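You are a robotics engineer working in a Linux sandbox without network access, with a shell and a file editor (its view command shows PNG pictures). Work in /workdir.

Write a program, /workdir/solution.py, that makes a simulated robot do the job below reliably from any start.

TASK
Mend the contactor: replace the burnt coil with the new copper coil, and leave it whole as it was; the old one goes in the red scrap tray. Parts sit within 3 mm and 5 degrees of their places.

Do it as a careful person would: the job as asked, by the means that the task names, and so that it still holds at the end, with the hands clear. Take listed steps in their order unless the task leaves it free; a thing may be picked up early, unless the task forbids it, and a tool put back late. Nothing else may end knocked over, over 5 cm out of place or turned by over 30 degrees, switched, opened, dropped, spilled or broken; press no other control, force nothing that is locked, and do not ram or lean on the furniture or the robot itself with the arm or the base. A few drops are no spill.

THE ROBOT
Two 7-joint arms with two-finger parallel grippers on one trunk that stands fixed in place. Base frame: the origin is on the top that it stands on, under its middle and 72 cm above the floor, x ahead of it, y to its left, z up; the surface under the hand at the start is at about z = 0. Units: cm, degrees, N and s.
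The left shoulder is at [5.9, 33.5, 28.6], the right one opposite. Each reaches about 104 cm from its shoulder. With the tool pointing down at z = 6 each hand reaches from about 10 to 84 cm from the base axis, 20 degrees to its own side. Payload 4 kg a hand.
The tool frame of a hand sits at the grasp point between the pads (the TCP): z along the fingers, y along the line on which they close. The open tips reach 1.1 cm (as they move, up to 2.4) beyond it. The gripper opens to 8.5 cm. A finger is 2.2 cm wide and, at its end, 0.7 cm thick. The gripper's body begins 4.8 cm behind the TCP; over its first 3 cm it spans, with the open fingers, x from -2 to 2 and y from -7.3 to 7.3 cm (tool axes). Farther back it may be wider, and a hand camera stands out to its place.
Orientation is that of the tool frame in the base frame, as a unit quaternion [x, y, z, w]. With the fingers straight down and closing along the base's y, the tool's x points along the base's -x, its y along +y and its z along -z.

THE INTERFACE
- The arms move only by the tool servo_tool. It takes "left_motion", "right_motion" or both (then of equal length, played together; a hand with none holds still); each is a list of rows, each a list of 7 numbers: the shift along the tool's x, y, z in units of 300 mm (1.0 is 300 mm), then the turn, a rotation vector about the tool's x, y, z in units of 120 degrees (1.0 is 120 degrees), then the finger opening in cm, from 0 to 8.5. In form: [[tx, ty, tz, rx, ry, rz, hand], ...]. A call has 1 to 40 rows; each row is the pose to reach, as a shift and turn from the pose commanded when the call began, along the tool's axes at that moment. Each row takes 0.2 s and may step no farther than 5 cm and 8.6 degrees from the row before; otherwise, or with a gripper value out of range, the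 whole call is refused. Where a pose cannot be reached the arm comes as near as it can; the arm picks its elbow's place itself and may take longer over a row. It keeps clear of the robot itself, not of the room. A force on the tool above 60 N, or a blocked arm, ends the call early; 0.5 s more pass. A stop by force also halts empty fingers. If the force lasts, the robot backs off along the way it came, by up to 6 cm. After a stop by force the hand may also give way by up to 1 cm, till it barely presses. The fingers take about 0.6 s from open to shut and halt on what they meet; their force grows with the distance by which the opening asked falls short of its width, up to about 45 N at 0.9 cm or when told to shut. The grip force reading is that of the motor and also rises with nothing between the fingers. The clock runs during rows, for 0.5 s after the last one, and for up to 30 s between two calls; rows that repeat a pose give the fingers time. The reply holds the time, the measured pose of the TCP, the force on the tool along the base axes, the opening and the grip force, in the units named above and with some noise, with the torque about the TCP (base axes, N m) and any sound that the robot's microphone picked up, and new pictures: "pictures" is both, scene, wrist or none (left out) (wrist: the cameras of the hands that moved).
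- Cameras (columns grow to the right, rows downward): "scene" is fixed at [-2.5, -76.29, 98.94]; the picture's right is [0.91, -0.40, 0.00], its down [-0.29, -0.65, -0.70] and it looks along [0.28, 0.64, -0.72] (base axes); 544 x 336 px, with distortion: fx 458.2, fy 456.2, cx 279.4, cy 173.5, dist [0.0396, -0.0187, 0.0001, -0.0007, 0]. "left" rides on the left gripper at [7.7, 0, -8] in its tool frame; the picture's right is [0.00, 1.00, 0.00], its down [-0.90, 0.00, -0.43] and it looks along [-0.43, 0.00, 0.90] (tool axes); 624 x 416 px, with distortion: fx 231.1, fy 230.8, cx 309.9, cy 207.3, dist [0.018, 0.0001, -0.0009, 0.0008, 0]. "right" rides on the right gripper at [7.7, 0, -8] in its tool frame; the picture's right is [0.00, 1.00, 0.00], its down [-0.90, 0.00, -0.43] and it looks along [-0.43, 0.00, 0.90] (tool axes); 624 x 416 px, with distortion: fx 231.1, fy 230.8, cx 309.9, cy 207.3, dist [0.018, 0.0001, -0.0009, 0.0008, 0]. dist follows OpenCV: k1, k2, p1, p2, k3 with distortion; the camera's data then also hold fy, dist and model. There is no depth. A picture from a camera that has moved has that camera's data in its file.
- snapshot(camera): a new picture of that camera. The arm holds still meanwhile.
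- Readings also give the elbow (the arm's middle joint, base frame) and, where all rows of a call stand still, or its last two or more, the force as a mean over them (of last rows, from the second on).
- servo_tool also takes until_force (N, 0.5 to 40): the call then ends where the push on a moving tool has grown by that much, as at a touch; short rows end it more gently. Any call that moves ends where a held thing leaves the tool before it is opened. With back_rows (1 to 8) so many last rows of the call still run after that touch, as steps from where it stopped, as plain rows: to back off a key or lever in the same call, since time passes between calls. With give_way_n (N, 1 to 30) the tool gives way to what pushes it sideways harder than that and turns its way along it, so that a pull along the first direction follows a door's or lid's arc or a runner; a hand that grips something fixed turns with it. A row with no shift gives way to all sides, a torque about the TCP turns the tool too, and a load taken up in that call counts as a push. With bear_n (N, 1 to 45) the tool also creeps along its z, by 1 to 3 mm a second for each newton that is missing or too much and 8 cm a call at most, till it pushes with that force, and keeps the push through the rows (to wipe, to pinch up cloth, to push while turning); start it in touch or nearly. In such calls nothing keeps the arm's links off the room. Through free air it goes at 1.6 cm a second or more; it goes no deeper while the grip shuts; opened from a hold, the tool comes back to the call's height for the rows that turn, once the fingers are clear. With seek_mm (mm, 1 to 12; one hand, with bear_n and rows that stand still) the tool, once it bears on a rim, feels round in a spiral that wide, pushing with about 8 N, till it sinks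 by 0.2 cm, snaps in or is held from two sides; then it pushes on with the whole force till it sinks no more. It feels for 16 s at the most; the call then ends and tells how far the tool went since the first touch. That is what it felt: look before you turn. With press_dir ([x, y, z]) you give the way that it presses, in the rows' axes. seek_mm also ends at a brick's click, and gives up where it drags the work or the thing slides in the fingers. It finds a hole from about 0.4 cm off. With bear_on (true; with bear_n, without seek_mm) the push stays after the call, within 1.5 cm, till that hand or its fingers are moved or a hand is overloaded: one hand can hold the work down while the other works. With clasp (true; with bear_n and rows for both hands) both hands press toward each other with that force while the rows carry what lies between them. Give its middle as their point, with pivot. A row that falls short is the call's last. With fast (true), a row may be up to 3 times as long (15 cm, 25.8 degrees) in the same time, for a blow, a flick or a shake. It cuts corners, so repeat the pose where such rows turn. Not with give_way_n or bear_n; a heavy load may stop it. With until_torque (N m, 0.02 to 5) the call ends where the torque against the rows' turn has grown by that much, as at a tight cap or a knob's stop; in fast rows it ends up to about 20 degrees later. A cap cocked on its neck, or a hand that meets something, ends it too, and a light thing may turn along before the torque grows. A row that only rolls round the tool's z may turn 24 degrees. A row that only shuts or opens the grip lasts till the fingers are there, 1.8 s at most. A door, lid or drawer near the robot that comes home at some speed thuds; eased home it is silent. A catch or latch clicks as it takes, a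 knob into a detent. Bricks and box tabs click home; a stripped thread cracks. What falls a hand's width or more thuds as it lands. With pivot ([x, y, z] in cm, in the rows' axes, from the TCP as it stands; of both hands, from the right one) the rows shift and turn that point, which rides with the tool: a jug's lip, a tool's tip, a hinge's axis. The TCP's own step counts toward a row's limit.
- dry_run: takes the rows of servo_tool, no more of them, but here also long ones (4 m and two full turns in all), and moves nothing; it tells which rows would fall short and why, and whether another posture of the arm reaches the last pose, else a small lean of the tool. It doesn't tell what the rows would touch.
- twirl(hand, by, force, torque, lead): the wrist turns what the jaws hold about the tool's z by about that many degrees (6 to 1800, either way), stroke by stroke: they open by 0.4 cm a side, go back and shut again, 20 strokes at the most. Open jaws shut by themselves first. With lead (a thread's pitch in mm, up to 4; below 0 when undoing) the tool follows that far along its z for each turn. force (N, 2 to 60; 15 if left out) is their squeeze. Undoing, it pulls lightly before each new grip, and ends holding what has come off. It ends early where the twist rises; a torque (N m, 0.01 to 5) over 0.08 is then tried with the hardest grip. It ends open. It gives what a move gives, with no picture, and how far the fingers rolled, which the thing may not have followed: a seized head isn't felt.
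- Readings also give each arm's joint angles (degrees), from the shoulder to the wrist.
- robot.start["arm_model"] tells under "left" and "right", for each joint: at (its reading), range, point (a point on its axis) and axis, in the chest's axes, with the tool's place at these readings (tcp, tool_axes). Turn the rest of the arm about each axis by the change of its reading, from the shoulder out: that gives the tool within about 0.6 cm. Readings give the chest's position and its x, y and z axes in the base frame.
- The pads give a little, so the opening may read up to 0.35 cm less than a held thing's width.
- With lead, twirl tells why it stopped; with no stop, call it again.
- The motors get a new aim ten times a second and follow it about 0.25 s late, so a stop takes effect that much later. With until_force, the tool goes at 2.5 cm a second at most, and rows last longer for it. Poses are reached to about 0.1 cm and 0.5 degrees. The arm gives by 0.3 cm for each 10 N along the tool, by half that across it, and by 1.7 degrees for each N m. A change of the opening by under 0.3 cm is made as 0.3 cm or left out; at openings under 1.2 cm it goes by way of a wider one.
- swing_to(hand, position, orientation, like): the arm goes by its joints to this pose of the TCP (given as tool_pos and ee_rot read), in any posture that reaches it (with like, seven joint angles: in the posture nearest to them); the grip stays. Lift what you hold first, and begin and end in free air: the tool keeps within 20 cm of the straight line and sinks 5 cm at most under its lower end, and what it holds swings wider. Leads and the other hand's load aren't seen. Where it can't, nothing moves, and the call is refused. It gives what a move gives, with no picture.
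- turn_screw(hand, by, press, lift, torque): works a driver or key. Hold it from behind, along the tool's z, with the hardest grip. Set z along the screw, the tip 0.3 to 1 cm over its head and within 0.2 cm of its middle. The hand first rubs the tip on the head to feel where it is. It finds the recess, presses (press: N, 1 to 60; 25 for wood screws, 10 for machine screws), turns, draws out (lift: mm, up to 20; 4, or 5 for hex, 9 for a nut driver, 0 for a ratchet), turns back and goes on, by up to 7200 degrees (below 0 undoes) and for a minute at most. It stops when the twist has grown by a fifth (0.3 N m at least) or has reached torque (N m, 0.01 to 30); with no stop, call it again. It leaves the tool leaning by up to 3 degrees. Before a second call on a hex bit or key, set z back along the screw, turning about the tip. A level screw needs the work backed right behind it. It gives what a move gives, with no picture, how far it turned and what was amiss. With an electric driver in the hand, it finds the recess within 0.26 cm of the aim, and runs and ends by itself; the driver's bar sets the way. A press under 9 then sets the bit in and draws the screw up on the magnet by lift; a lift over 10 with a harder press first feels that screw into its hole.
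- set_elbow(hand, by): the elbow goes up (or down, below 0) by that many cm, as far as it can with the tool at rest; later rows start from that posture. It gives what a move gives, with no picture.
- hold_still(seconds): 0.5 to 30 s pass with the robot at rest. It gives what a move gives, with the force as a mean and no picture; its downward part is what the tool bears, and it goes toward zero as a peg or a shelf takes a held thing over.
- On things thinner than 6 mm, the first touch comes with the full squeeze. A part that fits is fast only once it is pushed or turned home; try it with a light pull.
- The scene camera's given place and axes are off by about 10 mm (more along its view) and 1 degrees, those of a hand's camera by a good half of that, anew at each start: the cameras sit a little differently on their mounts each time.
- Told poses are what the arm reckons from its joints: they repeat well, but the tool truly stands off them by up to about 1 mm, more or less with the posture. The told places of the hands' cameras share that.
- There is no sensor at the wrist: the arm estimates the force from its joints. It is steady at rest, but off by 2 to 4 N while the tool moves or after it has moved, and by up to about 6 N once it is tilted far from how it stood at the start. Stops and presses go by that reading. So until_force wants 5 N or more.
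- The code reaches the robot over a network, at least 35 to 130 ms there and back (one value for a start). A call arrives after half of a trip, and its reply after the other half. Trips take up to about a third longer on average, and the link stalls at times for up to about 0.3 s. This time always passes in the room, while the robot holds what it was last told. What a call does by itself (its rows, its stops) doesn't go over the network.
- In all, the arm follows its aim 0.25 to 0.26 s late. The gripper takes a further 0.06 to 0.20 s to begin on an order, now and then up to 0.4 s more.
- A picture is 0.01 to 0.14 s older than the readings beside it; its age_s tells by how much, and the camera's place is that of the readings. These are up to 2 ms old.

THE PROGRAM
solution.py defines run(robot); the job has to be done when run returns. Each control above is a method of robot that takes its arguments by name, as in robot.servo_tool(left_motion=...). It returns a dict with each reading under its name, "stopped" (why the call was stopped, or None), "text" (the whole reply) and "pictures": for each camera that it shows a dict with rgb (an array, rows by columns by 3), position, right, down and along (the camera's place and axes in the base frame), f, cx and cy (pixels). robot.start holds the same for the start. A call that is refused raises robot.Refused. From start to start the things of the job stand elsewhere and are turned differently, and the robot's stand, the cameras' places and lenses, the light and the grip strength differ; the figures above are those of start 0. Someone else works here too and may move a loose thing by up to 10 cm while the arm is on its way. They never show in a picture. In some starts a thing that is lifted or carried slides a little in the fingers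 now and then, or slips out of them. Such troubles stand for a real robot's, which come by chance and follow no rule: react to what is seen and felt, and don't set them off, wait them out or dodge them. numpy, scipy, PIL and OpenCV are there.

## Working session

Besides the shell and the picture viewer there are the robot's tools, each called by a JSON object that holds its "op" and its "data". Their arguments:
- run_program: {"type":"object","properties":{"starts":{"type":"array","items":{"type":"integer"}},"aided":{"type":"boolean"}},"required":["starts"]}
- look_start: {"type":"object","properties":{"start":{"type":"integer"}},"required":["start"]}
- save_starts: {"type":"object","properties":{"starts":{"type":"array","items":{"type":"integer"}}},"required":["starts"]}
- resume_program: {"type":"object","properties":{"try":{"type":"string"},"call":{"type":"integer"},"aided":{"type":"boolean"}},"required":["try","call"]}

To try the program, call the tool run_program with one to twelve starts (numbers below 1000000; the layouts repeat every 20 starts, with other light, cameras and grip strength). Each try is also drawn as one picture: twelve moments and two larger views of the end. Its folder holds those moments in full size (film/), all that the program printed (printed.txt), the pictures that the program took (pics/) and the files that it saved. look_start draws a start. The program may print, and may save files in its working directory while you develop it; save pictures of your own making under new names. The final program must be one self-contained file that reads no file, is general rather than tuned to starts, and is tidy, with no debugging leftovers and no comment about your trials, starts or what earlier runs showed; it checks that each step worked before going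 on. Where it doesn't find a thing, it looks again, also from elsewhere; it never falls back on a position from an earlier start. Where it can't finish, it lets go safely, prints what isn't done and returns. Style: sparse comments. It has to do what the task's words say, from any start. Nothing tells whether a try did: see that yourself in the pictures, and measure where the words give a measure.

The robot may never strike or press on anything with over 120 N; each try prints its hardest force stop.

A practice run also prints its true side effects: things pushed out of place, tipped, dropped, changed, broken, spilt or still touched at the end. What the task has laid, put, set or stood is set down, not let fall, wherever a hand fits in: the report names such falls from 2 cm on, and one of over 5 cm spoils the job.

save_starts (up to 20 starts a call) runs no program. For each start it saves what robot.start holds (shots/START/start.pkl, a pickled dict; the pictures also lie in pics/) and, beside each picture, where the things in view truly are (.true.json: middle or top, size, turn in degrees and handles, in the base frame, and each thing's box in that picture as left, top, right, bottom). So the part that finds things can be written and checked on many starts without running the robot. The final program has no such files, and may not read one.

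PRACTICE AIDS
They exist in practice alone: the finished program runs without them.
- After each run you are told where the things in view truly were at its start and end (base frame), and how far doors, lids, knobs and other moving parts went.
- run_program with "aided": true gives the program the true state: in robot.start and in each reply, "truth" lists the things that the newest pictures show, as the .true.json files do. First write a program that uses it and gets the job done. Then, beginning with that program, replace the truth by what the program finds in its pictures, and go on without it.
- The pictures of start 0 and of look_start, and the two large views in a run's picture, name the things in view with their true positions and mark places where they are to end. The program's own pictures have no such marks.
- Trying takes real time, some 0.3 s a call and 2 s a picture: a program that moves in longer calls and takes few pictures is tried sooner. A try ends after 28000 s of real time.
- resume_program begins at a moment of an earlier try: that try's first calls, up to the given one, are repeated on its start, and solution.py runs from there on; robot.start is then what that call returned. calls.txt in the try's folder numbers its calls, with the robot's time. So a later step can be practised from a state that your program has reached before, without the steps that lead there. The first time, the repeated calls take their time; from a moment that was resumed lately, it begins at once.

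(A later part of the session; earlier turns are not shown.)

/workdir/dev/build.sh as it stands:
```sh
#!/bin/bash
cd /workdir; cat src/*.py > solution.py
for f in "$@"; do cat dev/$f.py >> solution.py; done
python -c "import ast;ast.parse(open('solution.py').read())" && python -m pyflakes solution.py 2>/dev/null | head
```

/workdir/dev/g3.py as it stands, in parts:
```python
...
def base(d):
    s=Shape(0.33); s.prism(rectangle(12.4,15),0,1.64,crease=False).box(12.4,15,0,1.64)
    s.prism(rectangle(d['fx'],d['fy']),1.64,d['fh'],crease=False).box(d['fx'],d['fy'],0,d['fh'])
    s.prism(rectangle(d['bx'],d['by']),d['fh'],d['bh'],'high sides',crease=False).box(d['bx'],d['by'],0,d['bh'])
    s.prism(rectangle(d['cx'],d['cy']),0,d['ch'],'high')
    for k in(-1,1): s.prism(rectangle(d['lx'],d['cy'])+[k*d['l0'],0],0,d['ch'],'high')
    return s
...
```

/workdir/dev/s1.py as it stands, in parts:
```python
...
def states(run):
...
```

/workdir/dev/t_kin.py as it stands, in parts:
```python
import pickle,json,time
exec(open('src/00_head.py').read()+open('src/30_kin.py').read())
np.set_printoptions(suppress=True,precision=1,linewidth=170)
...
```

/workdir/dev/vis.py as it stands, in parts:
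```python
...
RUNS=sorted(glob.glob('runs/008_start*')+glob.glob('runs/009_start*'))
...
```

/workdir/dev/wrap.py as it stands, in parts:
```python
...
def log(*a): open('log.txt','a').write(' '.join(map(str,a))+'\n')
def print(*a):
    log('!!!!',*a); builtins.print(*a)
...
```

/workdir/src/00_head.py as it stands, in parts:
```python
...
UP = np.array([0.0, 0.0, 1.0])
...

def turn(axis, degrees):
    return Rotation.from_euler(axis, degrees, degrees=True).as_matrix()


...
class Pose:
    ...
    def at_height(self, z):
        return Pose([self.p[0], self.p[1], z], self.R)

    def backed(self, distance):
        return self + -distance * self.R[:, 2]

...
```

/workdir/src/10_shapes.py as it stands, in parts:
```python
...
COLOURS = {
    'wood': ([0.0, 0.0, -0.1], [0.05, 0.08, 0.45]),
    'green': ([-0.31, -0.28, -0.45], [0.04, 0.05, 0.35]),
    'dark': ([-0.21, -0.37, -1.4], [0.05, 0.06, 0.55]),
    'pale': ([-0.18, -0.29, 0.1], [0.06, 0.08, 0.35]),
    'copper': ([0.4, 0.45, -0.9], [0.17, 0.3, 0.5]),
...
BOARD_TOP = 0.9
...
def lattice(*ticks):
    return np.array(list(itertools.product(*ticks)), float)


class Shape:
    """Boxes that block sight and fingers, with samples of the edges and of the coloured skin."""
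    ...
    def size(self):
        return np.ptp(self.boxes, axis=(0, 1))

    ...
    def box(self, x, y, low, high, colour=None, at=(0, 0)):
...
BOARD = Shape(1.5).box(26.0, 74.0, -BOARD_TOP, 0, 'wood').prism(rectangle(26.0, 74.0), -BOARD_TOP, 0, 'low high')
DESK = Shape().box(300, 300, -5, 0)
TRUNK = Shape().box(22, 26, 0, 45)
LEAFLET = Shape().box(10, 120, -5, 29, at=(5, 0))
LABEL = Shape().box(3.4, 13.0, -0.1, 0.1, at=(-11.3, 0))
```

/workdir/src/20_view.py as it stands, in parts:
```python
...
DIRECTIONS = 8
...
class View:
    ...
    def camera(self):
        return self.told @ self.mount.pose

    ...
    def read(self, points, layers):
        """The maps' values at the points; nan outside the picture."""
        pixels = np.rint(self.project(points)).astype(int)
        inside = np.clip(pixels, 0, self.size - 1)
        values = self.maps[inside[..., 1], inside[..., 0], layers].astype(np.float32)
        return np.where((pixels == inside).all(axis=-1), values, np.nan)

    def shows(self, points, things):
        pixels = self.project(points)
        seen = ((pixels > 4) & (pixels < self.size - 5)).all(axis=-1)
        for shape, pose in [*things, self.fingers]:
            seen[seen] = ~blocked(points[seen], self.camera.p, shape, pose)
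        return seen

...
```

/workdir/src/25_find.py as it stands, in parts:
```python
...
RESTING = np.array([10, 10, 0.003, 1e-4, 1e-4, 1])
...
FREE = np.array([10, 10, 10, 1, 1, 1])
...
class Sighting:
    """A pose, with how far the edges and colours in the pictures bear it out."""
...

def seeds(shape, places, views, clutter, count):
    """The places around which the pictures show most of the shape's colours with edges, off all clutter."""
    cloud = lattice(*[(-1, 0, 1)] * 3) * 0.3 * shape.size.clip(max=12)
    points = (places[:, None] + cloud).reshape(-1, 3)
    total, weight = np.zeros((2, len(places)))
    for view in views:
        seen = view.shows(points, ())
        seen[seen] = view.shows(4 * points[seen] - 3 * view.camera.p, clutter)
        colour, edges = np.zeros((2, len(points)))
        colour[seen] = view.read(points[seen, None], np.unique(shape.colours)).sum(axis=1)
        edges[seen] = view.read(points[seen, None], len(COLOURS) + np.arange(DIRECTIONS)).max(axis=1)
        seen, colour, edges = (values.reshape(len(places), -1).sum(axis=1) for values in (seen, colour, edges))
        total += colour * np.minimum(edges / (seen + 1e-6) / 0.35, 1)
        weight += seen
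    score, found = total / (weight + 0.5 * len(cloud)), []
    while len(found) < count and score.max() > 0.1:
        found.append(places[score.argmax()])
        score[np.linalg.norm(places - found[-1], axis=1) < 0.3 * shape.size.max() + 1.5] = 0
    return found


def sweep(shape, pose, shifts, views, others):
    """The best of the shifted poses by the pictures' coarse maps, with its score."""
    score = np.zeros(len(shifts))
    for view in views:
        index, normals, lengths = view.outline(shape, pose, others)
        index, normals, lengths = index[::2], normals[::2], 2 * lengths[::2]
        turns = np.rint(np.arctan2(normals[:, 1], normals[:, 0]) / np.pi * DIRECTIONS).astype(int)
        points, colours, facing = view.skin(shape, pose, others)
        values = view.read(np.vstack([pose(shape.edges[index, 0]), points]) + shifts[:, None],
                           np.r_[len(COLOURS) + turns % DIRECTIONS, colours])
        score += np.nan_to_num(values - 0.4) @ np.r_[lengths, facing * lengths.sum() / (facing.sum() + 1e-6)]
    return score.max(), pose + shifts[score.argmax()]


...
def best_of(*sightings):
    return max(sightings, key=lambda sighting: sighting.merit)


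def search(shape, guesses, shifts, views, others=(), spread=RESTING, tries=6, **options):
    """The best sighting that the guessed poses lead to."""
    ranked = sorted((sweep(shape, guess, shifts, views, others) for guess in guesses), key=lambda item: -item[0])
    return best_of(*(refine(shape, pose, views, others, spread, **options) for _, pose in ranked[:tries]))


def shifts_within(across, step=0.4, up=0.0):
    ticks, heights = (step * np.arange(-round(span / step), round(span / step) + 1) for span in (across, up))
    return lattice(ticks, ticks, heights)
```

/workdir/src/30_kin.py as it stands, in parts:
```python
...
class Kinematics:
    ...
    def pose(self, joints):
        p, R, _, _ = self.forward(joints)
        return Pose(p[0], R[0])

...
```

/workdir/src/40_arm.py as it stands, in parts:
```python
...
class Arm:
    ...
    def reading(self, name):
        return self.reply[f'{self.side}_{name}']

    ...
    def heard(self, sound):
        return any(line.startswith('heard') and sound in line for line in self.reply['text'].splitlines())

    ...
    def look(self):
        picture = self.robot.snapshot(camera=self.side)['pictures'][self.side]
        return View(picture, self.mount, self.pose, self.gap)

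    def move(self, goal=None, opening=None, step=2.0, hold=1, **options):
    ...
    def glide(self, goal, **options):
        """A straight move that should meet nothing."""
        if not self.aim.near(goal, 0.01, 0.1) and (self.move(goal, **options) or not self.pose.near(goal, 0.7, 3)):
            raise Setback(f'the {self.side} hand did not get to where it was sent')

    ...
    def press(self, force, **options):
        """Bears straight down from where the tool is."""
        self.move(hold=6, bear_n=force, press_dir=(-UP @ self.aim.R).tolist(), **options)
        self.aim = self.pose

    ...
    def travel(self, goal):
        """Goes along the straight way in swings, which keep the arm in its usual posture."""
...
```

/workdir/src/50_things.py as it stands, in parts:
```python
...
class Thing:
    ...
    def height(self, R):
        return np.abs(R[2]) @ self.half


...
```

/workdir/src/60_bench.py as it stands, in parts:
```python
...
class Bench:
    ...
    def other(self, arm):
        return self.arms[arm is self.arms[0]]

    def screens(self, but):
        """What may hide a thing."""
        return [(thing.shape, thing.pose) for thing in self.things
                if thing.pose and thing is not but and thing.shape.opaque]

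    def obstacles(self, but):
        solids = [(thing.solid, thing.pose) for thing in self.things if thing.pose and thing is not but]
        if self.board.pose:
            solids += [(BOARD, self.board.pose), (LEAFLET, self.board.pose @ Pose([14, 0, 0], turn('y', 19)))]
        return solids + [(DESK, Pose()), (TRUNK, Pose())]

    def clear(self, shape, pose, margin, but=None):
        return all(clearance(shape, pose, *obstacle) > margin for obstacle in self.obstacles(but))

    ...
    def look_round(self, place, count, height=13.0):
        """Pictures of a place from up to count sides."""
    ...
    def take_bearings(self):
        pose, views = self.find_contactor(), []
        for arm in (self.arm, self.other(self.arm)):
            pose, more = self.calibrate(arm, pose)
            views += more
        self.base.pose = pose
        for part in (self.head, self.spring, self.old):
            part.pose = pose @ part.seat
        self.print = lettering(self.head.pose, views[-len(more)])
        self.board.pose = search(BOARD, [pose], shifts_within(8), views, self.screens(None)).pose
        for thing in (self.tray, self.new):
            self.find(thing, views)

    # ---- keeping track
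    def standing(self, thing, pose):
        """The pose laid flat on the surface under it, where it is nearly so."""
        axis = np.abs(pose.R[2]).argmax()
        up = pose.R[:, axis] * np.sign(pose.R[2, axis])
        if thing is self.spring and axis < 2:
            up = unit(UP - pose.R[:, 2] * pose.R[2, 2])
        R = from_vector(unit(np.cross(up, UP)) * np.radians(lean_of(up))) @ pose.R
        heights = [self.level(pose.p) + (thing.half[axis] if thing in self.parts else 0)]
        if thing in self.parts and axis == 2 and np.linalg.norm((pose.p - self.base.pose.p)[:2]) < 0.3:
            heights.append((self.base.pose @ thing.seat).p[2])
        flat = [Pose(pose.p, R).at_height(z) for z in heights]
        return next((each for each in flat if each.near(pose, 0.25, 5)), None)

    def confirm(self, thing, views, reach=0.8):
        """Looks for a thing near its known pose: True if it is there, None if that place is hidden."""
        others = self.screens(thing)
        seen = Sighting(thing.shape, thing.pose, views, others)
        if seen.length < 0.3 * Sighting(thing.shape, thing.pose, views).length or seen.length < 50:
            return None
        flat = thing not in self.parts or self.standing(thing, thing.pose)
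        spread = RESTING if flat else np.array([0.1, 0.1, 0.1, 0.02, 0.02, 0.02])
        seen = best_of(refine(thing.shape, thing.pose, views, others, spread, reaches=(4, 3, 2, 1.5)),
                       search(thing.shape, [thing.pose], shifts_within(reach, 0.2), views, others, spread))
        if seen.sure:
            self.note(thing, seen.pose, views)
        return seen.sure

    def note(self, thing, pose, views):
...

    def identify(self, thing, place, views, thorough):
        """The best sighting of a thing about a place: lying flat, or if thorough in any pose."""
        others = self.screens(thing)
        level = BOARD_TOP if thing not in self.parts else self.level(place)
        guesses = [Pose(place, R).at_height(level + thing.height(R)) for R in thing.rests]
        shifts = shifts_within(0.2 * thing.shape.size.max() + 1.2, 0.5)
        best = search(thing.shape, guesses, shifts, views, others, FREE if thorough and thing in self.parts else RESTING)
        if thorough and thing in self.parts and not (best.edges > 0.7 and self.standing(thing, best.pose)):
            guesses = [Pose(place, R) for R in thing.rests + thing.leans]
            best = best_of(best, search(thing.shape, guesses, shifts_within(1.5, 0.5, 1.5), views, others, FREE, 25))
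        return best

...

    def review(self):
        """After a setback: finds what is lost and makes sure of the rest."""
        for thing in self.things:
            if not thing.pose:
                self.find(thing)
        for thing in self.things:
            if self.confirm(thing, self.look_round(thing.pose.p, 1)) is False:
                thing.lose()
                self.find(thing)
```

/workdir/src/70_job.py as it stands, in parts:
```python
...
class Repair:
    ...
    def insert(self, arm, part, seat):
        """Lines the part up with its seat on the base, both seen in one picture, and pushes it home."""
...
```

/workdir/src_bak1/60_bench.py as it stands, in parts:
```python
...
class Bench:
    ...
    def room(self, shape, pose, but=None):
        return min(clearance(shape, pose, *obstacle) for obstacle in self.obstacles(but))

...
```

View /workdir/v/a.png

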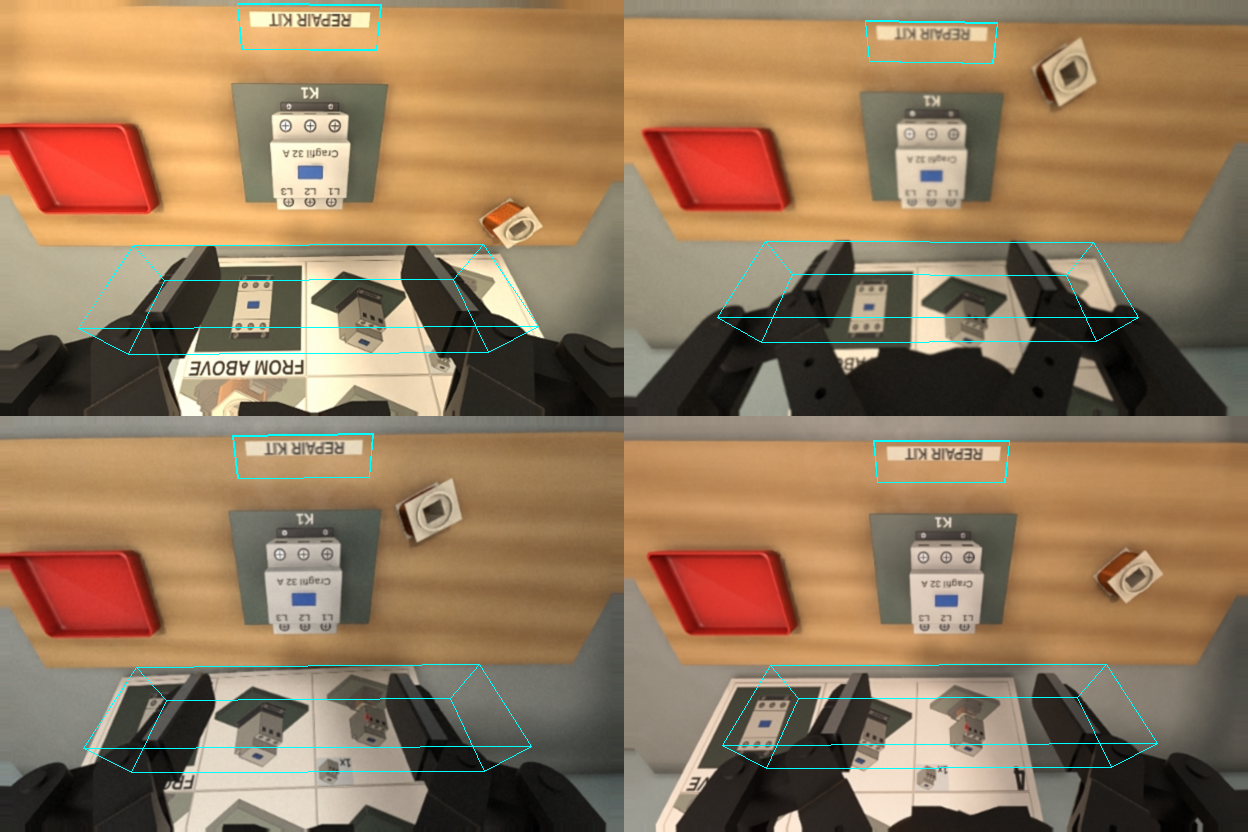

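```bash
cd /workdir && python - <<'E'
def sub(f,a,b):
    s=open(f).read(); assert s.count(a)==1,(f,a,s.count(a)); open(f,'w').write(s.replace(a,b))
sub('src/10_shapes.py','''LABEL = Shape().box(3.4, 13.0, -0.1, 0.1, at=(-11.3, 0))''','''LABEL = Shape().box(2.2, 12.0, -0.1, 0.1, at=(-12, 0))''')
sub('src/00_head.py','''def turn(axis''','''class Defeat(Exception):
    """The job cannot be finished."""


def turn(axis''')
sub('src/60_bench.py','''    def obstacles(self, but):
        solids = [(thing.solid, thing.pose) for thing in self.things if thing.pose and thing is not but]
        if self.board.pose:
            solids += [(BOARD, self.board.pose), (LEAFLET, self.board.pose @ Pose([14, 0, 0], turn('y', 19)))]
        return solids + [(DESK, Pose()), (TRUNK, Pose())]
''','''    def clutter(self):
        """What may be mistaken for a thing that is sought."""
        return [(LABEL, self.board.pose), (LEAFLET, self.board.pose @ LEAFLET_PLACE),
                *((part.solid, part.pose) for part in self.parts if part.pose)]

    def obstacles(self, but):
        solids = [(thing.solid, thing.pose) for thing in self.things if thing.pose and thing is not but]
        if self.board.pose:
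            solids += [(BOARD, self.board.pose), (LEAFLET, self.board.pose @ LEAFLET_PLACE)]
        return solids + [(DESK, Pose()), (TRUNK, Pose())]
''')
sub('src/10_shapes.py','''LABEL =''','''LEAFLET_PLACE = Pose([14, 0, 0], turn('y', 19))
LABEL =''')
s=open('src/60_bench.py').read()
a=s.index('    def identify'); b=s.index('    def review')
s=s[:a]+'''    def identify(self, thing, place, views, thorough=False):
        """The best sighting of a thing about a place: lying flat, or if thorough in any pose."""
        others = self.screens(thing)
        level = self.level(place) if thing in self.parts else BOARD_TOP
        guesses = [Pose(place, R).at_height(level + thing.height(R)) for R in thing.rests]
        shifts = shifts_within(0.2 * thing.shape.size.max() + 1.2, 0.5)
        best = search(thing.shape, guesses, shifts, views, others, tries=5 if thorough else 2)
        if thorough and thing in self.parts and best.edges < 0.7:
            guesses = [Pose(place, R) for R in thing.rests + thing.leans]
            best = best_of(best, search(thing.shape, guesses, shifts_within(1.5, 0.5, 1.5), views, others, FREE, 25))
        return best

    def believable(self, thing, seen, views):
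        """Whether enough of a sighting is in view, and it takes no other thing's room."""
        if not seen.sure or seen.length < 0.35 * Sighting(thing.shape, seen.pose, views).length:
            return False
        return thing not in self.parts or self.clear(Shape().box(1, 1, -0.5, 0.5), seen.pose, -0.6, thing)

    def places(self, thing):
        """Where a thing's middle may be: on a flat surface, or higher up on the contactor."""
        grid = self.board.pose(lattice(np.arange(-26, 14, 0.8), np.arange(-48, 48, 0.8), [0]))
        grid[:, 2] = self.level(grid)
        raised = grid[grid[:, 2] > BOARD_TOP + 1]
        return np.vstack([grid] + [raised + z * UP for z in np.arange(1, 7.5)]) + max(thing.half.min(), 1) * UP

    def suspects(self, thing, places, views, count):
        """Places at which the pictures hint at a thing, with its best sighting there; the likeliest first."""
        found = [(place, self.identify(thing, place, views))
                 for place in seeds(thing.shape, places, views, self.clutter(), count)]
        return sorted(found, key=lambda item: -item[1].edges - 0.5 * item[1].colour)

    def find(self, thing, views=()):
        """Searches for a thing: round where it was last seen, then all over the board and beside it."""
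        lookouts = [(thing.last_seen.p * [1, 1, 0] + 8 * UP, 2)] if thing.last_seen else []
        lookouts += [(self.board.pose([x, y, 8]), 1) for x in (0, -9) for y in (-14, 14, -30, 30, 0)]
        views, places, tried = list(views), self.places(thing), []
        for lookout in [None] * bool(views) + lookouts:
            views = self.look_round(*lookout) if lookout else views
            suspects = self.suspects(thing, places, views, 6) if views else []
            for place, _ in suspects[:2]:
                if len(tried) < 10 and all(np.linalg.norm(place - each) > 2.5 for each in tried):
                    tried.append(place)
                    close = self.look_round(place, 3 if thing in self.parts else 1)
                    near = places[np.linalg.norm(places - place, axis=1) < 4]
                    for spot in seeds(thing.shape, near, close, self.clutter(), 1):
                        seen = self.identify(thing, spot, close, thorough=True)
                        if self.believable(thing, seen, close):
                            return self.note(thing, self.standing(thing, seen.pose) or seen.pose, close)
        raise Defeat(f'the {thing.name} is not to be found')

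'''+s[b:]
s=s.replace('''        """The pose laid flat on the surface under it, where it is nearly so."""
''','''        """The pose laid flat on the surface under it, where it is nearly so."""
        if thing not in self.parts:
            return pose
''').replace('''        heights = [self.level(pose.p) + (thing.half[axis] if thing in self.parts else 0)]
        if thing in self.parts and axis == 2 and''','''        heights = [self.level(pose.p) + thing.half[axis]]
        if axis == 2 and''').replace('''        flat = thing not in self.parts or self.standing(thing, thing.pose)
        spread = RESTING if flat else''','''        spread = RESTING if self.standing(thing, thing.pose) else''')
open('src/60_bench.py','w').write(s)
E
cat > dev/s2.py <<'E'
import sys; sys.path.insert(0,'dev')
from s1 import *
def test(b,t,views,tag):
    P=t.pose; t.pose=None; t0=time.time()
    S=b.suspects(t,b.places(t),views,6); t.pose=P
    d=[np.linalg.norm((p-P.p)[:2]) for p,s in S]; k=[i for i,x in enumerate(d) if x<(4.5 if t in(b.tray,b.head) else 2.5)]
    wrong=[s for i,(p,s) in enumerate(S) if np.linalg.norm((s.pose.p-P.p)[:2])>3]
    w=max(wrong,key=lambda s:s.edges) if wrong else None
    print(tag[5:-4],t.name,'rank',k[0] if k else 'MISS','of',len(S),*(['d%.1f e%.2f c%.2f err %.2f'%(d[k[0]],S[k[0]][1].edges,S[k[0]][1].colour,np.linalg.norm((S[k[0]][1].pose.p-P.p)[:2]))] if k else []),'| wrong','e%.2f c%.2f %s %s'%(w.edges,w.colour,(w.pose.p-b.base.pose.p).round(0),'SURE' if b.believable(t,w,views) else '') if w else '','%.0fs'%(time.time()-t0),flush=True)
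for run in RUNS[int(sys.argv[1])::2]:
    cal=[]
    for b,v in states(run):
        if 'cal' in v.name:
            cal.append(v)
            if len(cal)==8: test(b,b.new,cal,v.name)
        if 'burnt_over' in v.name: test(b,b.spring,[v],v.name); test(b,b.head,[v],v.name)
        if 'spring2_over' in v.name: test(b,b.spring,[v],v.name)
        if 'burnt_left' in v.name: test(b,b.old,[v],v.name)
E
(python dev/s2.py 0 > /tmp/s20.txt 2>&1 &) ; python dev/s2.py 1 > /tmp/s21.txt 2>&1; sleep 20; sort -k2,3 -s /tmp/s20.txt /tmp/s21.txt | cut -c1-170
```

```text
008_start13/34_burnt_left burnt coil rank 0 of 6 d0.3 e0.78 c0.72 err 0.09 | wrong  3s
008_start6/34_burnt_left burnt coil rank 0 of 6 d2.5 e0.75 c0.73 err 0.15 | wrong  3s
009_start1/34_burnt_left burnt coil rank 1 of 6 d0.2 e0.71 c0.79 err 0.10 | wrong  2s
009_start11/34_burnt_left burnt coil rank 2 of 6 d0.3 e0.68 c0.78 err 0.06 | wrong e0.40 c0.31 [  9. -32.   2.]  2s
009_start14/34_burnt_left burnt coil rank 1 of 6 d0.2 e0.74 c0.76 err 0.04 | wrong  2s
009_start4/34_burnt_left burnt coil rank 2 of 6 d0.2 e0.74 c0.77 err 0.11 | wrong  3s
009_start9/34_burnt_left burnt coil rank 1 of 6 d0.2 e0.82 c0.76 err 0.05 | wrong  2s
008_start2/34_burnt_left burnt coil rank 1 of 6 d0.1 e0.74 c0.76 err 0.13 | wrong  3s
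009_start0/34_burnt_left burnt coil rank 0 of 6 d0.2 e0.79 c0.70 err 0.10 | wrong e0.48 c0.28 [ 2. -1.  3.]  2s
009_start10/34_burnt_left burnt coil rank 2 of 6 d0.2 e0.82 c0.78 err 0.13 | wrong  3s
009_start12/34_burnt_left burnt coil rank 0 of 6 d0.2 e0.77 c0.76 err 0.16 | wrong  3s
009_start3/34_burnt_left burnt coil rank 0 of 6 d0.2 e0.80 c0.74 err 0.04 | wrong  2s
009_start5/34_burnt_left burnt coil rank 2 of 6 d0.2 e0.73 c0.76 err 0.04 | wrong  2s
009_start8/34_burnt_left burnt coil rank 1 of 6 d0.2 e0.72 c0.74 err 0.04 | wrong  3s
008_start13/27_burnt_over head rank 0 of 6 d4.0 e0.85 c0.81 err 0.13 | wrong e0.30 c0.59 [  2. -10.   5.]  2s
008_start6/27_burnt_over head rank 0 of 6 d2.1 e0.86 c0.82 err 0.09 | wrong e0.30 c0.48 [  1. -10.   5.]  3s
009_start1/27_burnt_over head rank 0 of 6 d0.8 e0.91 c0.81 err 0.04 | wrong e0.30 c0.58 [  1. -10.   5.]  3s
009_start11/27_burnt_over head rank 0 of 6 d2.5 e0.85 c0.75 err 0.17 | wrong e0.26 c0.56 [  1. -10.   5.]  3s
009_start14/27_burnt_over head rank 0 of 6 d2.2 e0.86 c0.76 err 0.13 | wrong e0.29 c0.53 [ 1. -9.  5.]  3s
009_start4/27_burnt_over head rank 0 of 6 d0.8 e0.88 c0.83 err 0.06 | wrong e0.28 c0.64 [  2. -10.   5.]  3s
009_start7/27_burnt_over head rank 0 of 6 d0.8 e0.84 c0.78 err 0.11 | wrong e0.29 c0.51 [ 1. -9.  4.]  3s
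009_start9/27_burnt_over head rank 0 of 6 d2.5 e0.85 c0.74 err 0.03 | wrong e0.35 c0.52 [  1. -10.   5.]  3s
008_start2/27_burnt_over head rank 0 of 6 d3.5 e0.88 c0.79 err 0.17 | wrong e0.31 c0.68 [  7. -16.   3.]  3s
009_start0/27_burnt_over head rank 0 of 6 d3.2 e0.89 c0.81 err 0.08 | wrong e0.23 c0.74 [  8. -14.   4.]  3s
009_start10/27_burnt_over head rank 0 of 6 d0.9 e0.87 c0.84 err 0.06 | wrong e0.33 c0.57 [  1. -10.   5.]  3s
009_start12/27_burnt_over head rank 0 of 6 d1.3 e0.86 c0.86 err 0.09 | wrong e0.27 c0.57 [  1. -10.   5.]  3s
009_start3/27_burnt_over head rank 0 of 6 d4.0 e0.89 c0.86 err 0.04 | wrong e0.34 c0.51 [ 1. -9.  5.]  3s
009_start5/27_burnt_over head rank 0 of 6 d3.0 e0.84 c0.82 err 0.07 | wrong e0.50 c0.89 [-16.  17.   3.] SURE 3s
009_start8/27_burnt_over head rank 0 of 6 d4.0 e0.88 c0.82 err 0.04 | wrong e0.31 c0.52 [  1. -10.   5.]  3s
008_start13/10_cal3 new coil rank 0 of 6 d0.2 e0.58 c0.86 err 0.13 | wrong e0.16 c0.76 [-14. -39.   1.]  14s
008_start6/10_cal3 new coil rank 0 of 6 d2.2 e0.58 c0.89 err 0.07 | wrong e0.10 c0.65 [-15. -18.   1.]  17s
009_start1/10_cal3 new coil rank 0 of 6 d0.3 e0.58 c0.81 err 0.20 | wrong e0.16 c0.56 [-15. -16.   1.]  16s
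009_start11/10_cal3 new coil rank 0 of 6 d0.8 e0.65 c0.85 err 0.14 | wrong e0.07 c0.54 [-15. -13.   1.]  18s
009_start14/10_cal3 new coil rank 0 of 6 d0.4 e0.55 c0.82 err 0.08 | wrong e0.18 c0.61 [-15.  -8.   1.]  16s
009_start4/10_cal3 new coil rank 0 of 6 d0.3 e0.69 c0.82 err 0.12 | wrong e0.13 c0.64 [-14. -10.   1.]  17s
009_start7/10_cal3 new coil rank 0 of 6 d2.4 e0.64 c0.89 err 0.18 | wrong e0.15 c0.57 [-15. -16.   1.]  17s
009_start9/10_cal3 new coil rank 0 of 6 d0.5 e0.66 c0.91 err 0.30 | wrong e0.12 c0.66 [  9. -39.   1.]  14s
008_start2/10_cal3 new coil rank 0 of 6 d2.4 e0.60 c0.85 err 0.23 | wrong e0.21 c0.72 [-13.   1.   1.]  18s
009_start0/10_cal3 new coil rank 0 of 6 d0.1 e0.59 c0.83 err 0.22 | wrong e0.21 c0.83 [-13.   2.   1.]  16s
009_start10/10_cal3 new coil rank 0 of 6 d0.4 e0.68 c0.89 err 0.23 | wrong e0.22 c0.74 [-13.   1.   1.]  17s
009_start12/10_cal3 new coil rank 0 of 6 d0.2 e0.53 c0.82 err 0.16 | wrong e0.17 c0.49 [-14. -16.   1.]  15s
009_start3/10_cal3 new coil rank 0 of 6 d0.1 e0.62 c0.83 err 0.09 | wrong e0.21 c0.80 [-13.   2.   1.]  16s
009_start5/10_cal3 new coil rank 0 of 6 d0.4 e0.64 c0.84 err 0.12 | wrong e0.09 c0.70 [-14. -28.   1.]  15s
009_start8/10_cal3 new coil rank 0 of 6 d0.4 e0.71 c0.88 err 0.22 | wrong e0.12 c0.58 [-14. -21.   1.]  17s
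008_start13/27_burnt_over spring rank MISS of 6 | wrong e0.43 c0.75 [-12.   4.   0.] SURE 1s
008_start13/43_spring2_over spring rank MISS of 6 | wrong e0.51 c0.56 [-5.  2.  3.] SURE 1s
008_start6/27_burnt_over spring rank MISS of 6 | wrong e0.22 c0.94 [-14. -12.   0.]  1s
008_start6/43_spring2_over spring rank 0 of 6 d0.3 e0.79 c0.84 err 0.11 | wrong e0.51 c0.70 [-5.  1.  1.]  1s
009_start1/27_burnt_over spring rank MISS of 6 | wrong e0.24 c0.89 [-14. -20.   0.]  1s
009_start1/43_spring2_over spring rank 0 of 6 d1.3 e0.79 c0.80 err 0.15 | wrong e0.37 c0.74 [-0. 38.  1.]  1s
009_start1/45_spring2_over spring rank 0 of 6 d2.0 e0.81 c0.86 err 0.19 | wrong e0.85 c0.00 [-1. -2.  3.]  1s
009_start11/27_burnt_over spring rank 0 of 6 d0.9 e0.81 c0.71 err 0.11 | wrong e0.45 c0.88 [-14.  -8.   0.]  2s
009_start11/43_spring2_over spring rank 0 of 6 d0.3 e0.73 c0.80 err 0.05 | wrong e0.71 c0.54 [-5.  1.  1.]  1s
009_start14/27_burnt_over spring rank MISS of 6 | wrong e0.24 c0.85 [-14. -22.   0.]  1s
009_start14/43_spring2_over spring rank MISS of 6 | wrong e0.49 c0.36 [-5.  2.  3.] SURE 1s
009_start4/27_burnt_over spring rank MISS of 6 | wrong e0.43 c0.94 [-14.  -7.   0.] SURE 1s
009_start4/43_spring2_over spring rank MISS of 6 | wrong e0.14 c0.76 [-14. -24.   0.]  1s
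009_start7/27_burnt_over spring rank 0 of 6 d0.4 e0.82 c0.69 err 0.05 | wrong e0.23 c0.92 [-13. -11.   0.]  1s
009_start9/27_burnt_over spring rank 0 of 6 d0.3 e0.84 c0.75 err 0.20 | wrong e0.54 c0.45 [-5. -1.  3.] SURE 1s
009_start9/43_spring2_over spring rank 0 of 6 d0.3 e0.73 c0.80 err 0.08 | wrong e0.36 c0.78 [ 3. 38.  1.]  1s
008_start2/27_burnt_over spring rank 0 of 6 d0.3 e0.82 c0.75 err 0.06 | wrong e0.46 c0.47 [-6. -1.  3.] SURE 1s
008_start2/43_spring2_over spring rank 0 of 6 d0.3 e0.72 c0.84 err 0.10 | wrong e0.45 c0.78 [ 1. 39.  0.] SURE 1s
009_start0/27_burnt_over spring rank MISS of 6 | wrong e0.24 c0.89 [-12.   5.   0.]  1s
009_start0/43_spring2_over spring rank MISS of 6 | wrong e0.42 c0.88 [-1. 38.  1.] SURE 1s
009_start10/27_burnt_over spring rank MISS of 6 | wrong e0.33 c0.83 [-12.  -1.   0.]  1s
009_start10/43_spring2_over spring rank MISS of 6 | wrong e0.48 c0.36 [-5.  3.  3.] SURE 2s
009_start12/27_burnt_over spring rank MISS of 6 | wrong e0.30 c0.91 [-14. -10.   0.]  1s
009_start12/43_spring2_over spring rank MISS of 6 | wrong e0.19 c0.85 [-14. -33.   0.]  1s
009_start3/27_burnt_over spring rank MISS of 6 | wrong e0.42 c0.75 [-12.   4.   0.]  2s
009_start3/43_spring2_over spring rank MISS of 6 | wrong e0.22 c0.85 [-14.  -8.   0.]  1s
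009_start5/27_burnt_over spring rank MISS of 6 | wrong e0.22 c0.91 [-14.  13.   0.]  1s
009_start5/43_spring2_over spring rank MISS of 6 | wrong e0.35 c0.62 [-12.   3.   0.]  1s
009_start5/45_spring2_over spring rank MISS of 6 | wrong e0.40 c0.70 [-12.   1.   0.]  1s
009_start8/27_burnt_over spring rank MISS of 6 | wrong e0.30 c0.87 [-14. -21.   0.]  1s
009_start8/43_spring2_over spring rank 0 of 6 d0.3 e0.82 c0.85 err 0.02 | wrong e0.42 c0.78 [ 5. 38.  1.]  1s
```

```bash
cd /workdir && python - <<'E'
s=open('src/25_find.py').read()
a=s.index('def seeds'); b=s.index('def sweep')
s=s[:a]+'''def seeds(shape, places, views, clutter, count):
    """The places, off all clutter, round which the pictures show the shape's colours and crossing edges."""
    cloud = lattice(*[(-1, 0, 1)] * 3) * 0.3 * shape.size.clip(max=12)
    points = (places[:, None] + cloud).reshape(-1, 3)
    layers = np.r_[len(COLOURS) + np.arange(DIRECTIONS), np.unique(shape.colours)]
    total, weight = np.zeros((2, len(places)))
    for view in views:
        seen = view.shows(points, ())
        seen[seen] = view.shows(4 * points[seen] - 3 * view.camera.p, clutter)
        values = np.zeros((len(points), len(layers)), np.float32)
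        values[seen] = view.read(points[seen, None], layers)
        seen = seen.reshape(len(places), -1).sum(axis=1)
        edges, colours = np.hsplit(values.reshape(len(places), len(cloud), -1).sum(axis=1), [DIRECTIONS])
        crossing = np.minimum(*np.hsplit(edges, 2)).mean(axis=1) / (seen + 1e-6)
        total += colours.sum(axis=1) * np.minimum(crossing / (0.06 if shape.opaque else 0.2), 1)
        weight += seen
    score, found = total / (weight + 0.5 * len(cloud)), []
    while len(found) < count and score.max() > 0.05:
        found.append(places[score.argmax()])
        score[np.linalg.norm(places - found[-1], axis=1) < 0.3 * shape.size.max() + 1.5] = 0
    return found


'''+s[b:]
open('src/25_find.py','w').write(s)
s=open('dev/s2.py').read()
s=s.replace("    P=t.pose; t.pose=None","    if not any(v.shows(t.pose.p[None],b.screens(t))[0] for v in views): return\n    P=t.pose; t.pose=None")
s=s.replace("len(cal)==8: test(b,b.new,cal,v.name)","len(cal)==8: test(b,b.new,cal[::2],v.name); test(b,b.tray,cal[::2],v.name)")
open('dev/s2.py','w').write(s)
E
python dev/s2.py 0 > /tmp/s20.txt 2>&1 & python dev/s2.py 1 > /tmp/s21.txt 2>&1; wait; cat /tmp/s20.txt /tmp/s21.txt | awk '{print $2,$3,$4,$5}' | sort | uniq -c; grep -h 'MISS\|SURE' /tmp/s20.txt /tmp/s21.txt | cut -c1-170
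```

```text
      4 burnt coil rank 0
      9 burnt coil rank 1
      1 burnt coil rank 2
     15 head rank 0 of
     14 new coil rank 0
      1 new coil rank 1
      9 scrap tray rank 0
      6 scrap tray rank 1
     30 spring rank 0 of
      1 spring rank 1 of
008_start13/43_spring2_over spring rank 0 of 6 d0.4 e0.74 c0.86 err 0.15 | wrong e0.53 c0.53 [-5.  3.  3.] SURE 1s
008_start6/27_burnt_over spring rank 0 of 6 d0.3 e0.82 c0.77 err 0.16 | wrong e0.43 c0.45 [-6. -1.  3.] SURE 1s
009_start14/27_burnt_over spring rank 1 of 6 d0.2 e0.76 c0.72 err 0.20 | wrong e0.85 c0.89 [  1. -17.   1.] SURE 1s
009_start4/27_burnt_over spring rank 0 of 6 d0.3 e0.78 c0.76 err 0.10 | wrong e0.48 c0.45 [-5. -6.  3.] SURE 1s
009_start4/43_spring2_over spring rank 0 of 6 d0.3 e0.74 c0.77 err 0.07 | wrong e0.43 c0.89 [-11. -38.   0.] SURE 1s
009_start7/10_cal3 scrap tray rank 0 of 6 d4.4 e0.78 c0.95 err 0.19 | wrong e0.49 c0.81 [  2. -28.  -0.] SURE 6s
009_start9/10_cal3 scrap tray rank 1 of 6 d3.1 e0.73 c0.95 err 0.27 | wrong e0.44 c0.87 [  3. -29.   0.] SURE 4s
009_start9/27_burnt_over spring rank 0 of 6 d0.3 e0.84 c0.75 err 0.20 | wrong e0.54 c0.45 [-5. -1.  3.] SURE 1s
008_start2/10_cal3 scrap tray rank 0 of 6 d2.4 e0.65 c0.96 err 0.25 | wrong e0.47 c0.83 [  3. -29.  -0.] SURE 5s
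009_start0/10_cal3 scrap tray rank 0 of 6 d2.4 e0.80 c0.96 err 0.15 | wrong e0.48 c0.83 [  3. -28.  -0.] SURE 6s
009_start10/43_spring2_over spring rank 0 of 6 d2.0 e0.84 c0.83 err 0.15 | wrong e0.42 c0.36 [-5.  4.  3.] SURE 1s
009_start12/10_cal3 scrap tray rank 0 of 6 d3.1 e0.78 c0.97 err 0.25 | wrong e0.49 c0.86 [  3. -28.  -0.] SURE 7s
009_start12/43_spring2_over spring rank 0 of 6 d0.2 e0.83 c0.77 err 0.12 | wrong e0.45 c0.13 [-5.  0.  3.] SURE 1s
009_start5/43_spring2_over spring rank 0 of 5 d0.2 e0.81 c0.82 err 0.09 | wrong e0.45 c0.12 [-5.  0.  3.] SURE 1s
009_start8/10_cal3 scrap tray rank 0 of 6 d4.4 e0.88 c0.94 err 0.16 | wrong e0.50 c0.82 [  3. -29.  -0.] SURE 6s
009_start8/27_burnt_over spring rank 0 of 6 d0.4 e0.80 c0.73 err 0.07 | wrong e0.43 c0.41 [-5. -1.  3.] SURE 1s
```

```bash
cd /workdir && python - <<'E'
def sub(f,a,b):
    s=open(f).read(); assert s.count(a)==1,(f,a,s.count(a)); open(f,'w').write(s.replace(a,b))
sub('src/60_bench.py','''        if not seen.sure or seen.length < 0.35''','''        if not seen.sure or seen.edges < 0.52 or seen.length < 0.35''')
sub('src/60_bench.py','''            for place, _ in suspects[:2]:
''','''            for place, seen in suspects[:2]:
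                if len(views) > 2 and self.believable(thing, seen, views):
                    return self.note(thing, seen.pose, views)
''')
sub('src/60_bench.py','''            self.find(thing, views)
''','''            self.find(thing, views[::2])
''')
E
cat > dev/x2.py <<'E'

def pull_off(self, arm, part):
    helper, start = self.bench.other(arm), arm.pose
    foothold = self.planner.foothold(helper, start)
    helper.travel(helper.doorstep)
    helper.move(opening=0)
    helper.travel(foothold.backed(8))
    helper.glide(foothold)
    helper.press(30, bear_on=True)
    arm.robot.snapshot(camera='scene'); arm.look()
    for k in range(24):
        arm.move(arm.aim+0.1*UP,hold=2)
        log('      other',arm.reply[helper.side+'_contact_force'],arm.reply[helper.side+'_tool_pos'],'gf',arm.reading('finger_force'))
        if arm.heard('pop'): break
    arm.look()
    raise SystemExit
Repair.pull_off=pull_off
E
dev/build.sh wrap x2
```

```text
(no output)
```

{"op": "run_program", "data": {"starts": [60], "aided": true}}

```text
start 60: the program ran to its end; ended at 128 s after 66 calls; force stops 0; side effects: ct base is still touched; ct head is still touched; picture: runs/014_start60/film.png
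truly, at the start (base frame, cm): new copper coil middle [34.7, 23.2, 2.5], turned 24.0 degrees; contactor head middle [35.3, 0.0, 8.0], turned -90.0 degrees; red scrap tray top [37.8, -25.0, 1.3], turned -90.0 degrees; contactor leaflet middle [62.1, -0.6, 13.3], turned -87.0 degrees; red scrap tray middle [37.8, -25.0, 2.0], turned -90.0 degrees; contactor base middle [35.3, 0.0, 3.3], turned -90.0 degrees; repair kit board middle [35.8, 0.0, 0.5], turned -90.0 degrees
truly, at the end (base frame, cm): new copper coil middle [34.7, 23.2, 2.5], turned 24.0 degrees; contactor head middle [35.3, 0.1, 9.1], turned -90.0 degrees; burnt coil middle [35.3, 0.0, 5.0], turned -90.0 degrees; red scrap tray top [37.8, -25.0, 1.3], turned -90.0 degrees; contactor base middle [35.3, 0.1, 3.3], turned -90.0 degrees; repair kit board middle [35.8, 0.0, 0.5], turned -90.0 degrees; red scrap tray middle [37.8, -25.0, 2.0], turned -90.0 degrees; contactor leaflet middle [62.1, -0.6, 13.3], turned -87.0 degrees
```

```bash
cd /workdir && n=$(grep -n 'TAKE head' runs/014_start60/log.txt | head -1 | cut -d: -f1); sed -n "$n,\$p" runs/014_start60/log.txt | sed 's/cpu=[0-9]* //; s/ elb [0-9.]*//' | cut -c1-150 | tail -n +9
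```

```text
   LOOK 11 left
   confirm head True e0.55 c0.77 L1360 [35.3   0.06  7.95] ypr [0.4 0.1 0.1] d [-0.    0.06 -0.05]
t=97 l servo  p [35.27  0.01  9.29] ypr [0.3 0.1 0.2] err [-0.03 -0.05  0.01] F [-0.2, 1.2, 0.7] gap 7.45 
t=99 l servo  p [35.27 -0.    9.29] ypr [0.3 0.1 0.1] err [-0.03 -0.06  0.01] F [-0.2, 1.5, 1.8] gap 5.6 
t=100 l servo {'until_force': 10} p [35.27 -0.    9.29] ypr [0.3 0.1 0.1] err [-0.03 -0.06 -1.59] F [-0.2, 1.6, 0.5] gap 5.6 ["stopped in row 3 (left 
t=102 r swing  p [ 24.81 -46.64  22.  ] ypr [-20.6  -0.1  -0.3] err [-0.01 -0.    0.  ] F [-1.0, -3.1, 1.4] gap 8.51 
t=104 r swing  p [ 28.05 -37.92  21.97] ypr [ 0.   0.  -0.2] err [ 0.05  0.08 -0.03] F [0.1, -1.4, 2.3] gap 8.51 
t=106 r servo  p [ 28.01 -37.99  21.97] ypr [-0.1 -0.  -0.2] err [ 0.01  0.01 -0.03] F [0.6, -1.1, 2.3] gap 0.0 
t=108 r swing  p [ 37.6  -19.22  15.4 ] ypr [-0.9 18.  18.2] err [-0.02  0.03  0.  ] F [0.7, -2.5, 1.4] gap 0.0 
t=110 r swing  p [42.45 -9.86 12.14] ypr [-1.1 27.3 27.7] err [0.02 0.01 0.04] F [-0.2, -2.0, 2.2] gap 0.0 
t=112 r servo  p [39.23 -6.08  5.8 ] ypr [-1.1 27.3 27.8] err [-0.04  0.02  0.01] F [1.0, -1.6, -0.3] gap 0.0 
t=114 r servo {'bear_n': 30, 'bear_on': True} p [39.25 -6.1   5.17] ypr [-0.6 27.4 28.3] err [-0.02 -0.   -0.62] F [-3.2, -6.9, 30.9] gap 0.0 
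   LOOK 12 left
t=116 l servo  p [35.27  0.01  9.29] ypr [0.3 0.1 0.1] err [ 0.    0.01 -0.1 ] F [1.1, 0.3, -2.7] gap 5.6 
      other [-3.0, -7.0, 31.2] [39.25, -6.09, 5.17] gf 37.1
t=118 l servo  p [35.27  0.01  9.29] ypr [0.3 0.1 0.1] err [ 0.    0.01 -0.2 ] F [0.9, 0.5, -6.1] gap 5.6 
      other [-3.0, -6.7, 31.1] [39.25, -6.09, 5.17] gf 36.6
t=119 l servo  p [35.28  0.02  9.3 ] ypr [0.3 0.1 0.1] err [ 0.01  0.02 -0.29] F [-0.3, 0.1, -11.3] gap 5.6 
      other [-2.8, -6.7, 31.0] [39.26, -6.09, 5.17] gf 36.9
t=120 l servo  p [35.28  0.03  9.3 ] ypr [0.3 0.1 0.1] err [ 0.01  0.03 -0.39] F [-0.4, 0.1, -14.0] gap 5.6 
      other [-2.9, -6.6, 31.1] [39.26, -6.08, 5.17] gf 36.4
t=121 l servo  p [35.28  0.03  9.31] ypr [0.3 0.1 0.1] err [ 0.01  0.03 -0.48] F [0.5, 0.4, -16.3] gap 5.6 
      other [-2.9, -6.6, 31.1] [39.26, -6.08, 5.17] gf 36.7
t=123 l servo  p [35.28  0.03  9.31] ypr [0.3 0.1 0. ] err [ 0.01  0.03 -0.58] F [1.3, 0.2, -18.6] gap 5.6 
      other [-2.7, -6.5, 31.2] [39.26, -6.08, 5.17] gf 37.2
t=124 l servo  p [35.28  0.04  9.32] ypr [0.3 0.1 0. ] err [ 0.01  0.04 -0.67] F [1.7, -0.5, -21.3] gap 5.6 
      other [-2.6, -6.5, 31.1] [39.26, -6.07, 5.17] gf 36.5
t=125 l servo  p [35.28  0.04  9.32] ypr [0.3 0.1 0. ] err [ 0.01  0.04 -0.77] F [1.9, -1.1, -23.5] gap 5.6 
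      TRUTH contactor head [35.3, 0.1, 8.0] -90.0 0
      other [-2.8, -6.4, 31.1] [39.26, -6.07, 5.17] gf 36.6
t=126 l servo  p [35.29  0.05  9.52] ypr [0.3 0.1 0. ] err [ 0.02  0.05 -0.67] F [1.5, -0.8, -22.7] gap 5.6 
      TRUTH contactor head [35.3, 0.1, 8.2] -90.0 0
      other [-2.7, -6.3, 31.1] [39.26, -6.06, 5.17] gf 36.6
t=128 l servo  p [35.26  0.05 10.37] ypr [ 0.3 -0.   0.1] err [-0.01  0.05  0.08] F [-1.5, 0.1, -2.9] gap 5.6 ['heard: pop']
      TRUTH contactor head [35.3, 0.0, 9.1] -90.0 0
      TRUTH contactor base [35.3, 0.1, 3.3] -90.0 0
      other [-2.7, -6.2, 30.9] [39.27, -6.06, 5.17] gf 36.8
   LOOK 13 left
```

View /workdir/runs/014_start60/film.png

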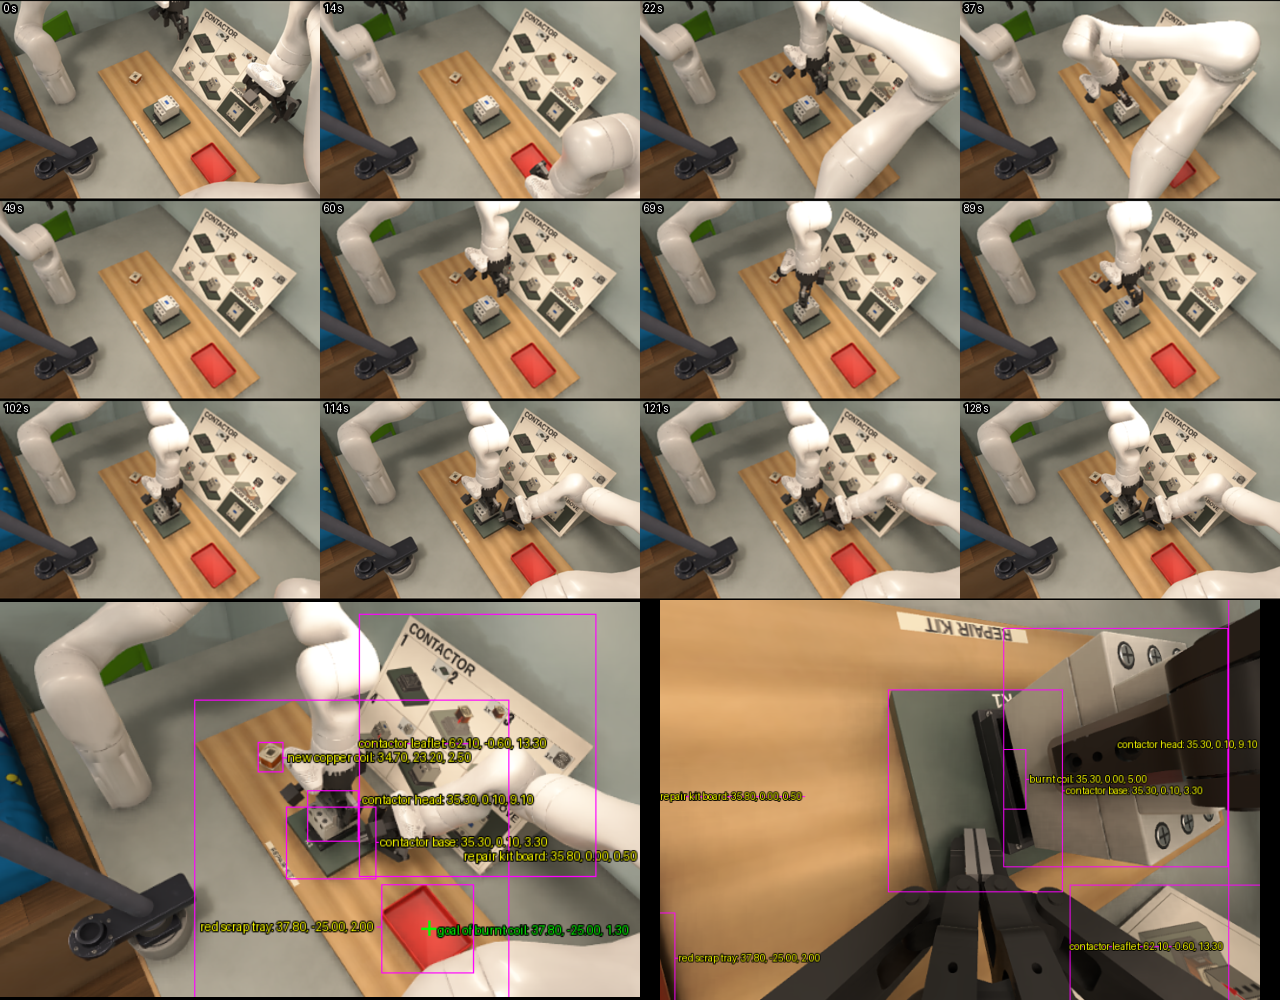

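```bash
cd /workdir && grep -n 'bear' runs/014_start60/calls.txt | cut -c1-200; tail -14 runs/014_start60/calls.txt | cut -c1-100; cat > solution.py <<'E'
def run(robot):
    r=robot.start; print(list(r)[:30])
    def show(r): print(r['left_tool_pos'],r['left_contact_force'],r['left_finger_gap'],r['right_contact_force'],[l for l in r['text'].split('\n') if l.startswith(('heard','stopped'))],[(t['name'][-4:],t['centre']) for t in r.get('truth',[]) if t['name'] in('contactor head','contactor base')])
    rows=[[0,0,-0.146*(k+1)/30,0,0,0,0] for k in range(13)]
    show(robot.servo_tool(left_motion=rows+rows[-1:],pictures='wrist'))
E
```

```text
53 114.0 s servo_tool
54 114.2 s snapshot
55 114.3 s snapshot
56 116.3 s servo_tool
57 117.6 s servo_tool
58 118.8 s servo_tool
59 120.1 s servo_tool
60 121.4 s servo_tool
61 122.6 s servo_tool
62 123.9 s servo_tool
63 125.1 s servo_tool
64 126.4 s servo_tool
65 127.7 s servo_tool
66 127.8 s snapshot
```

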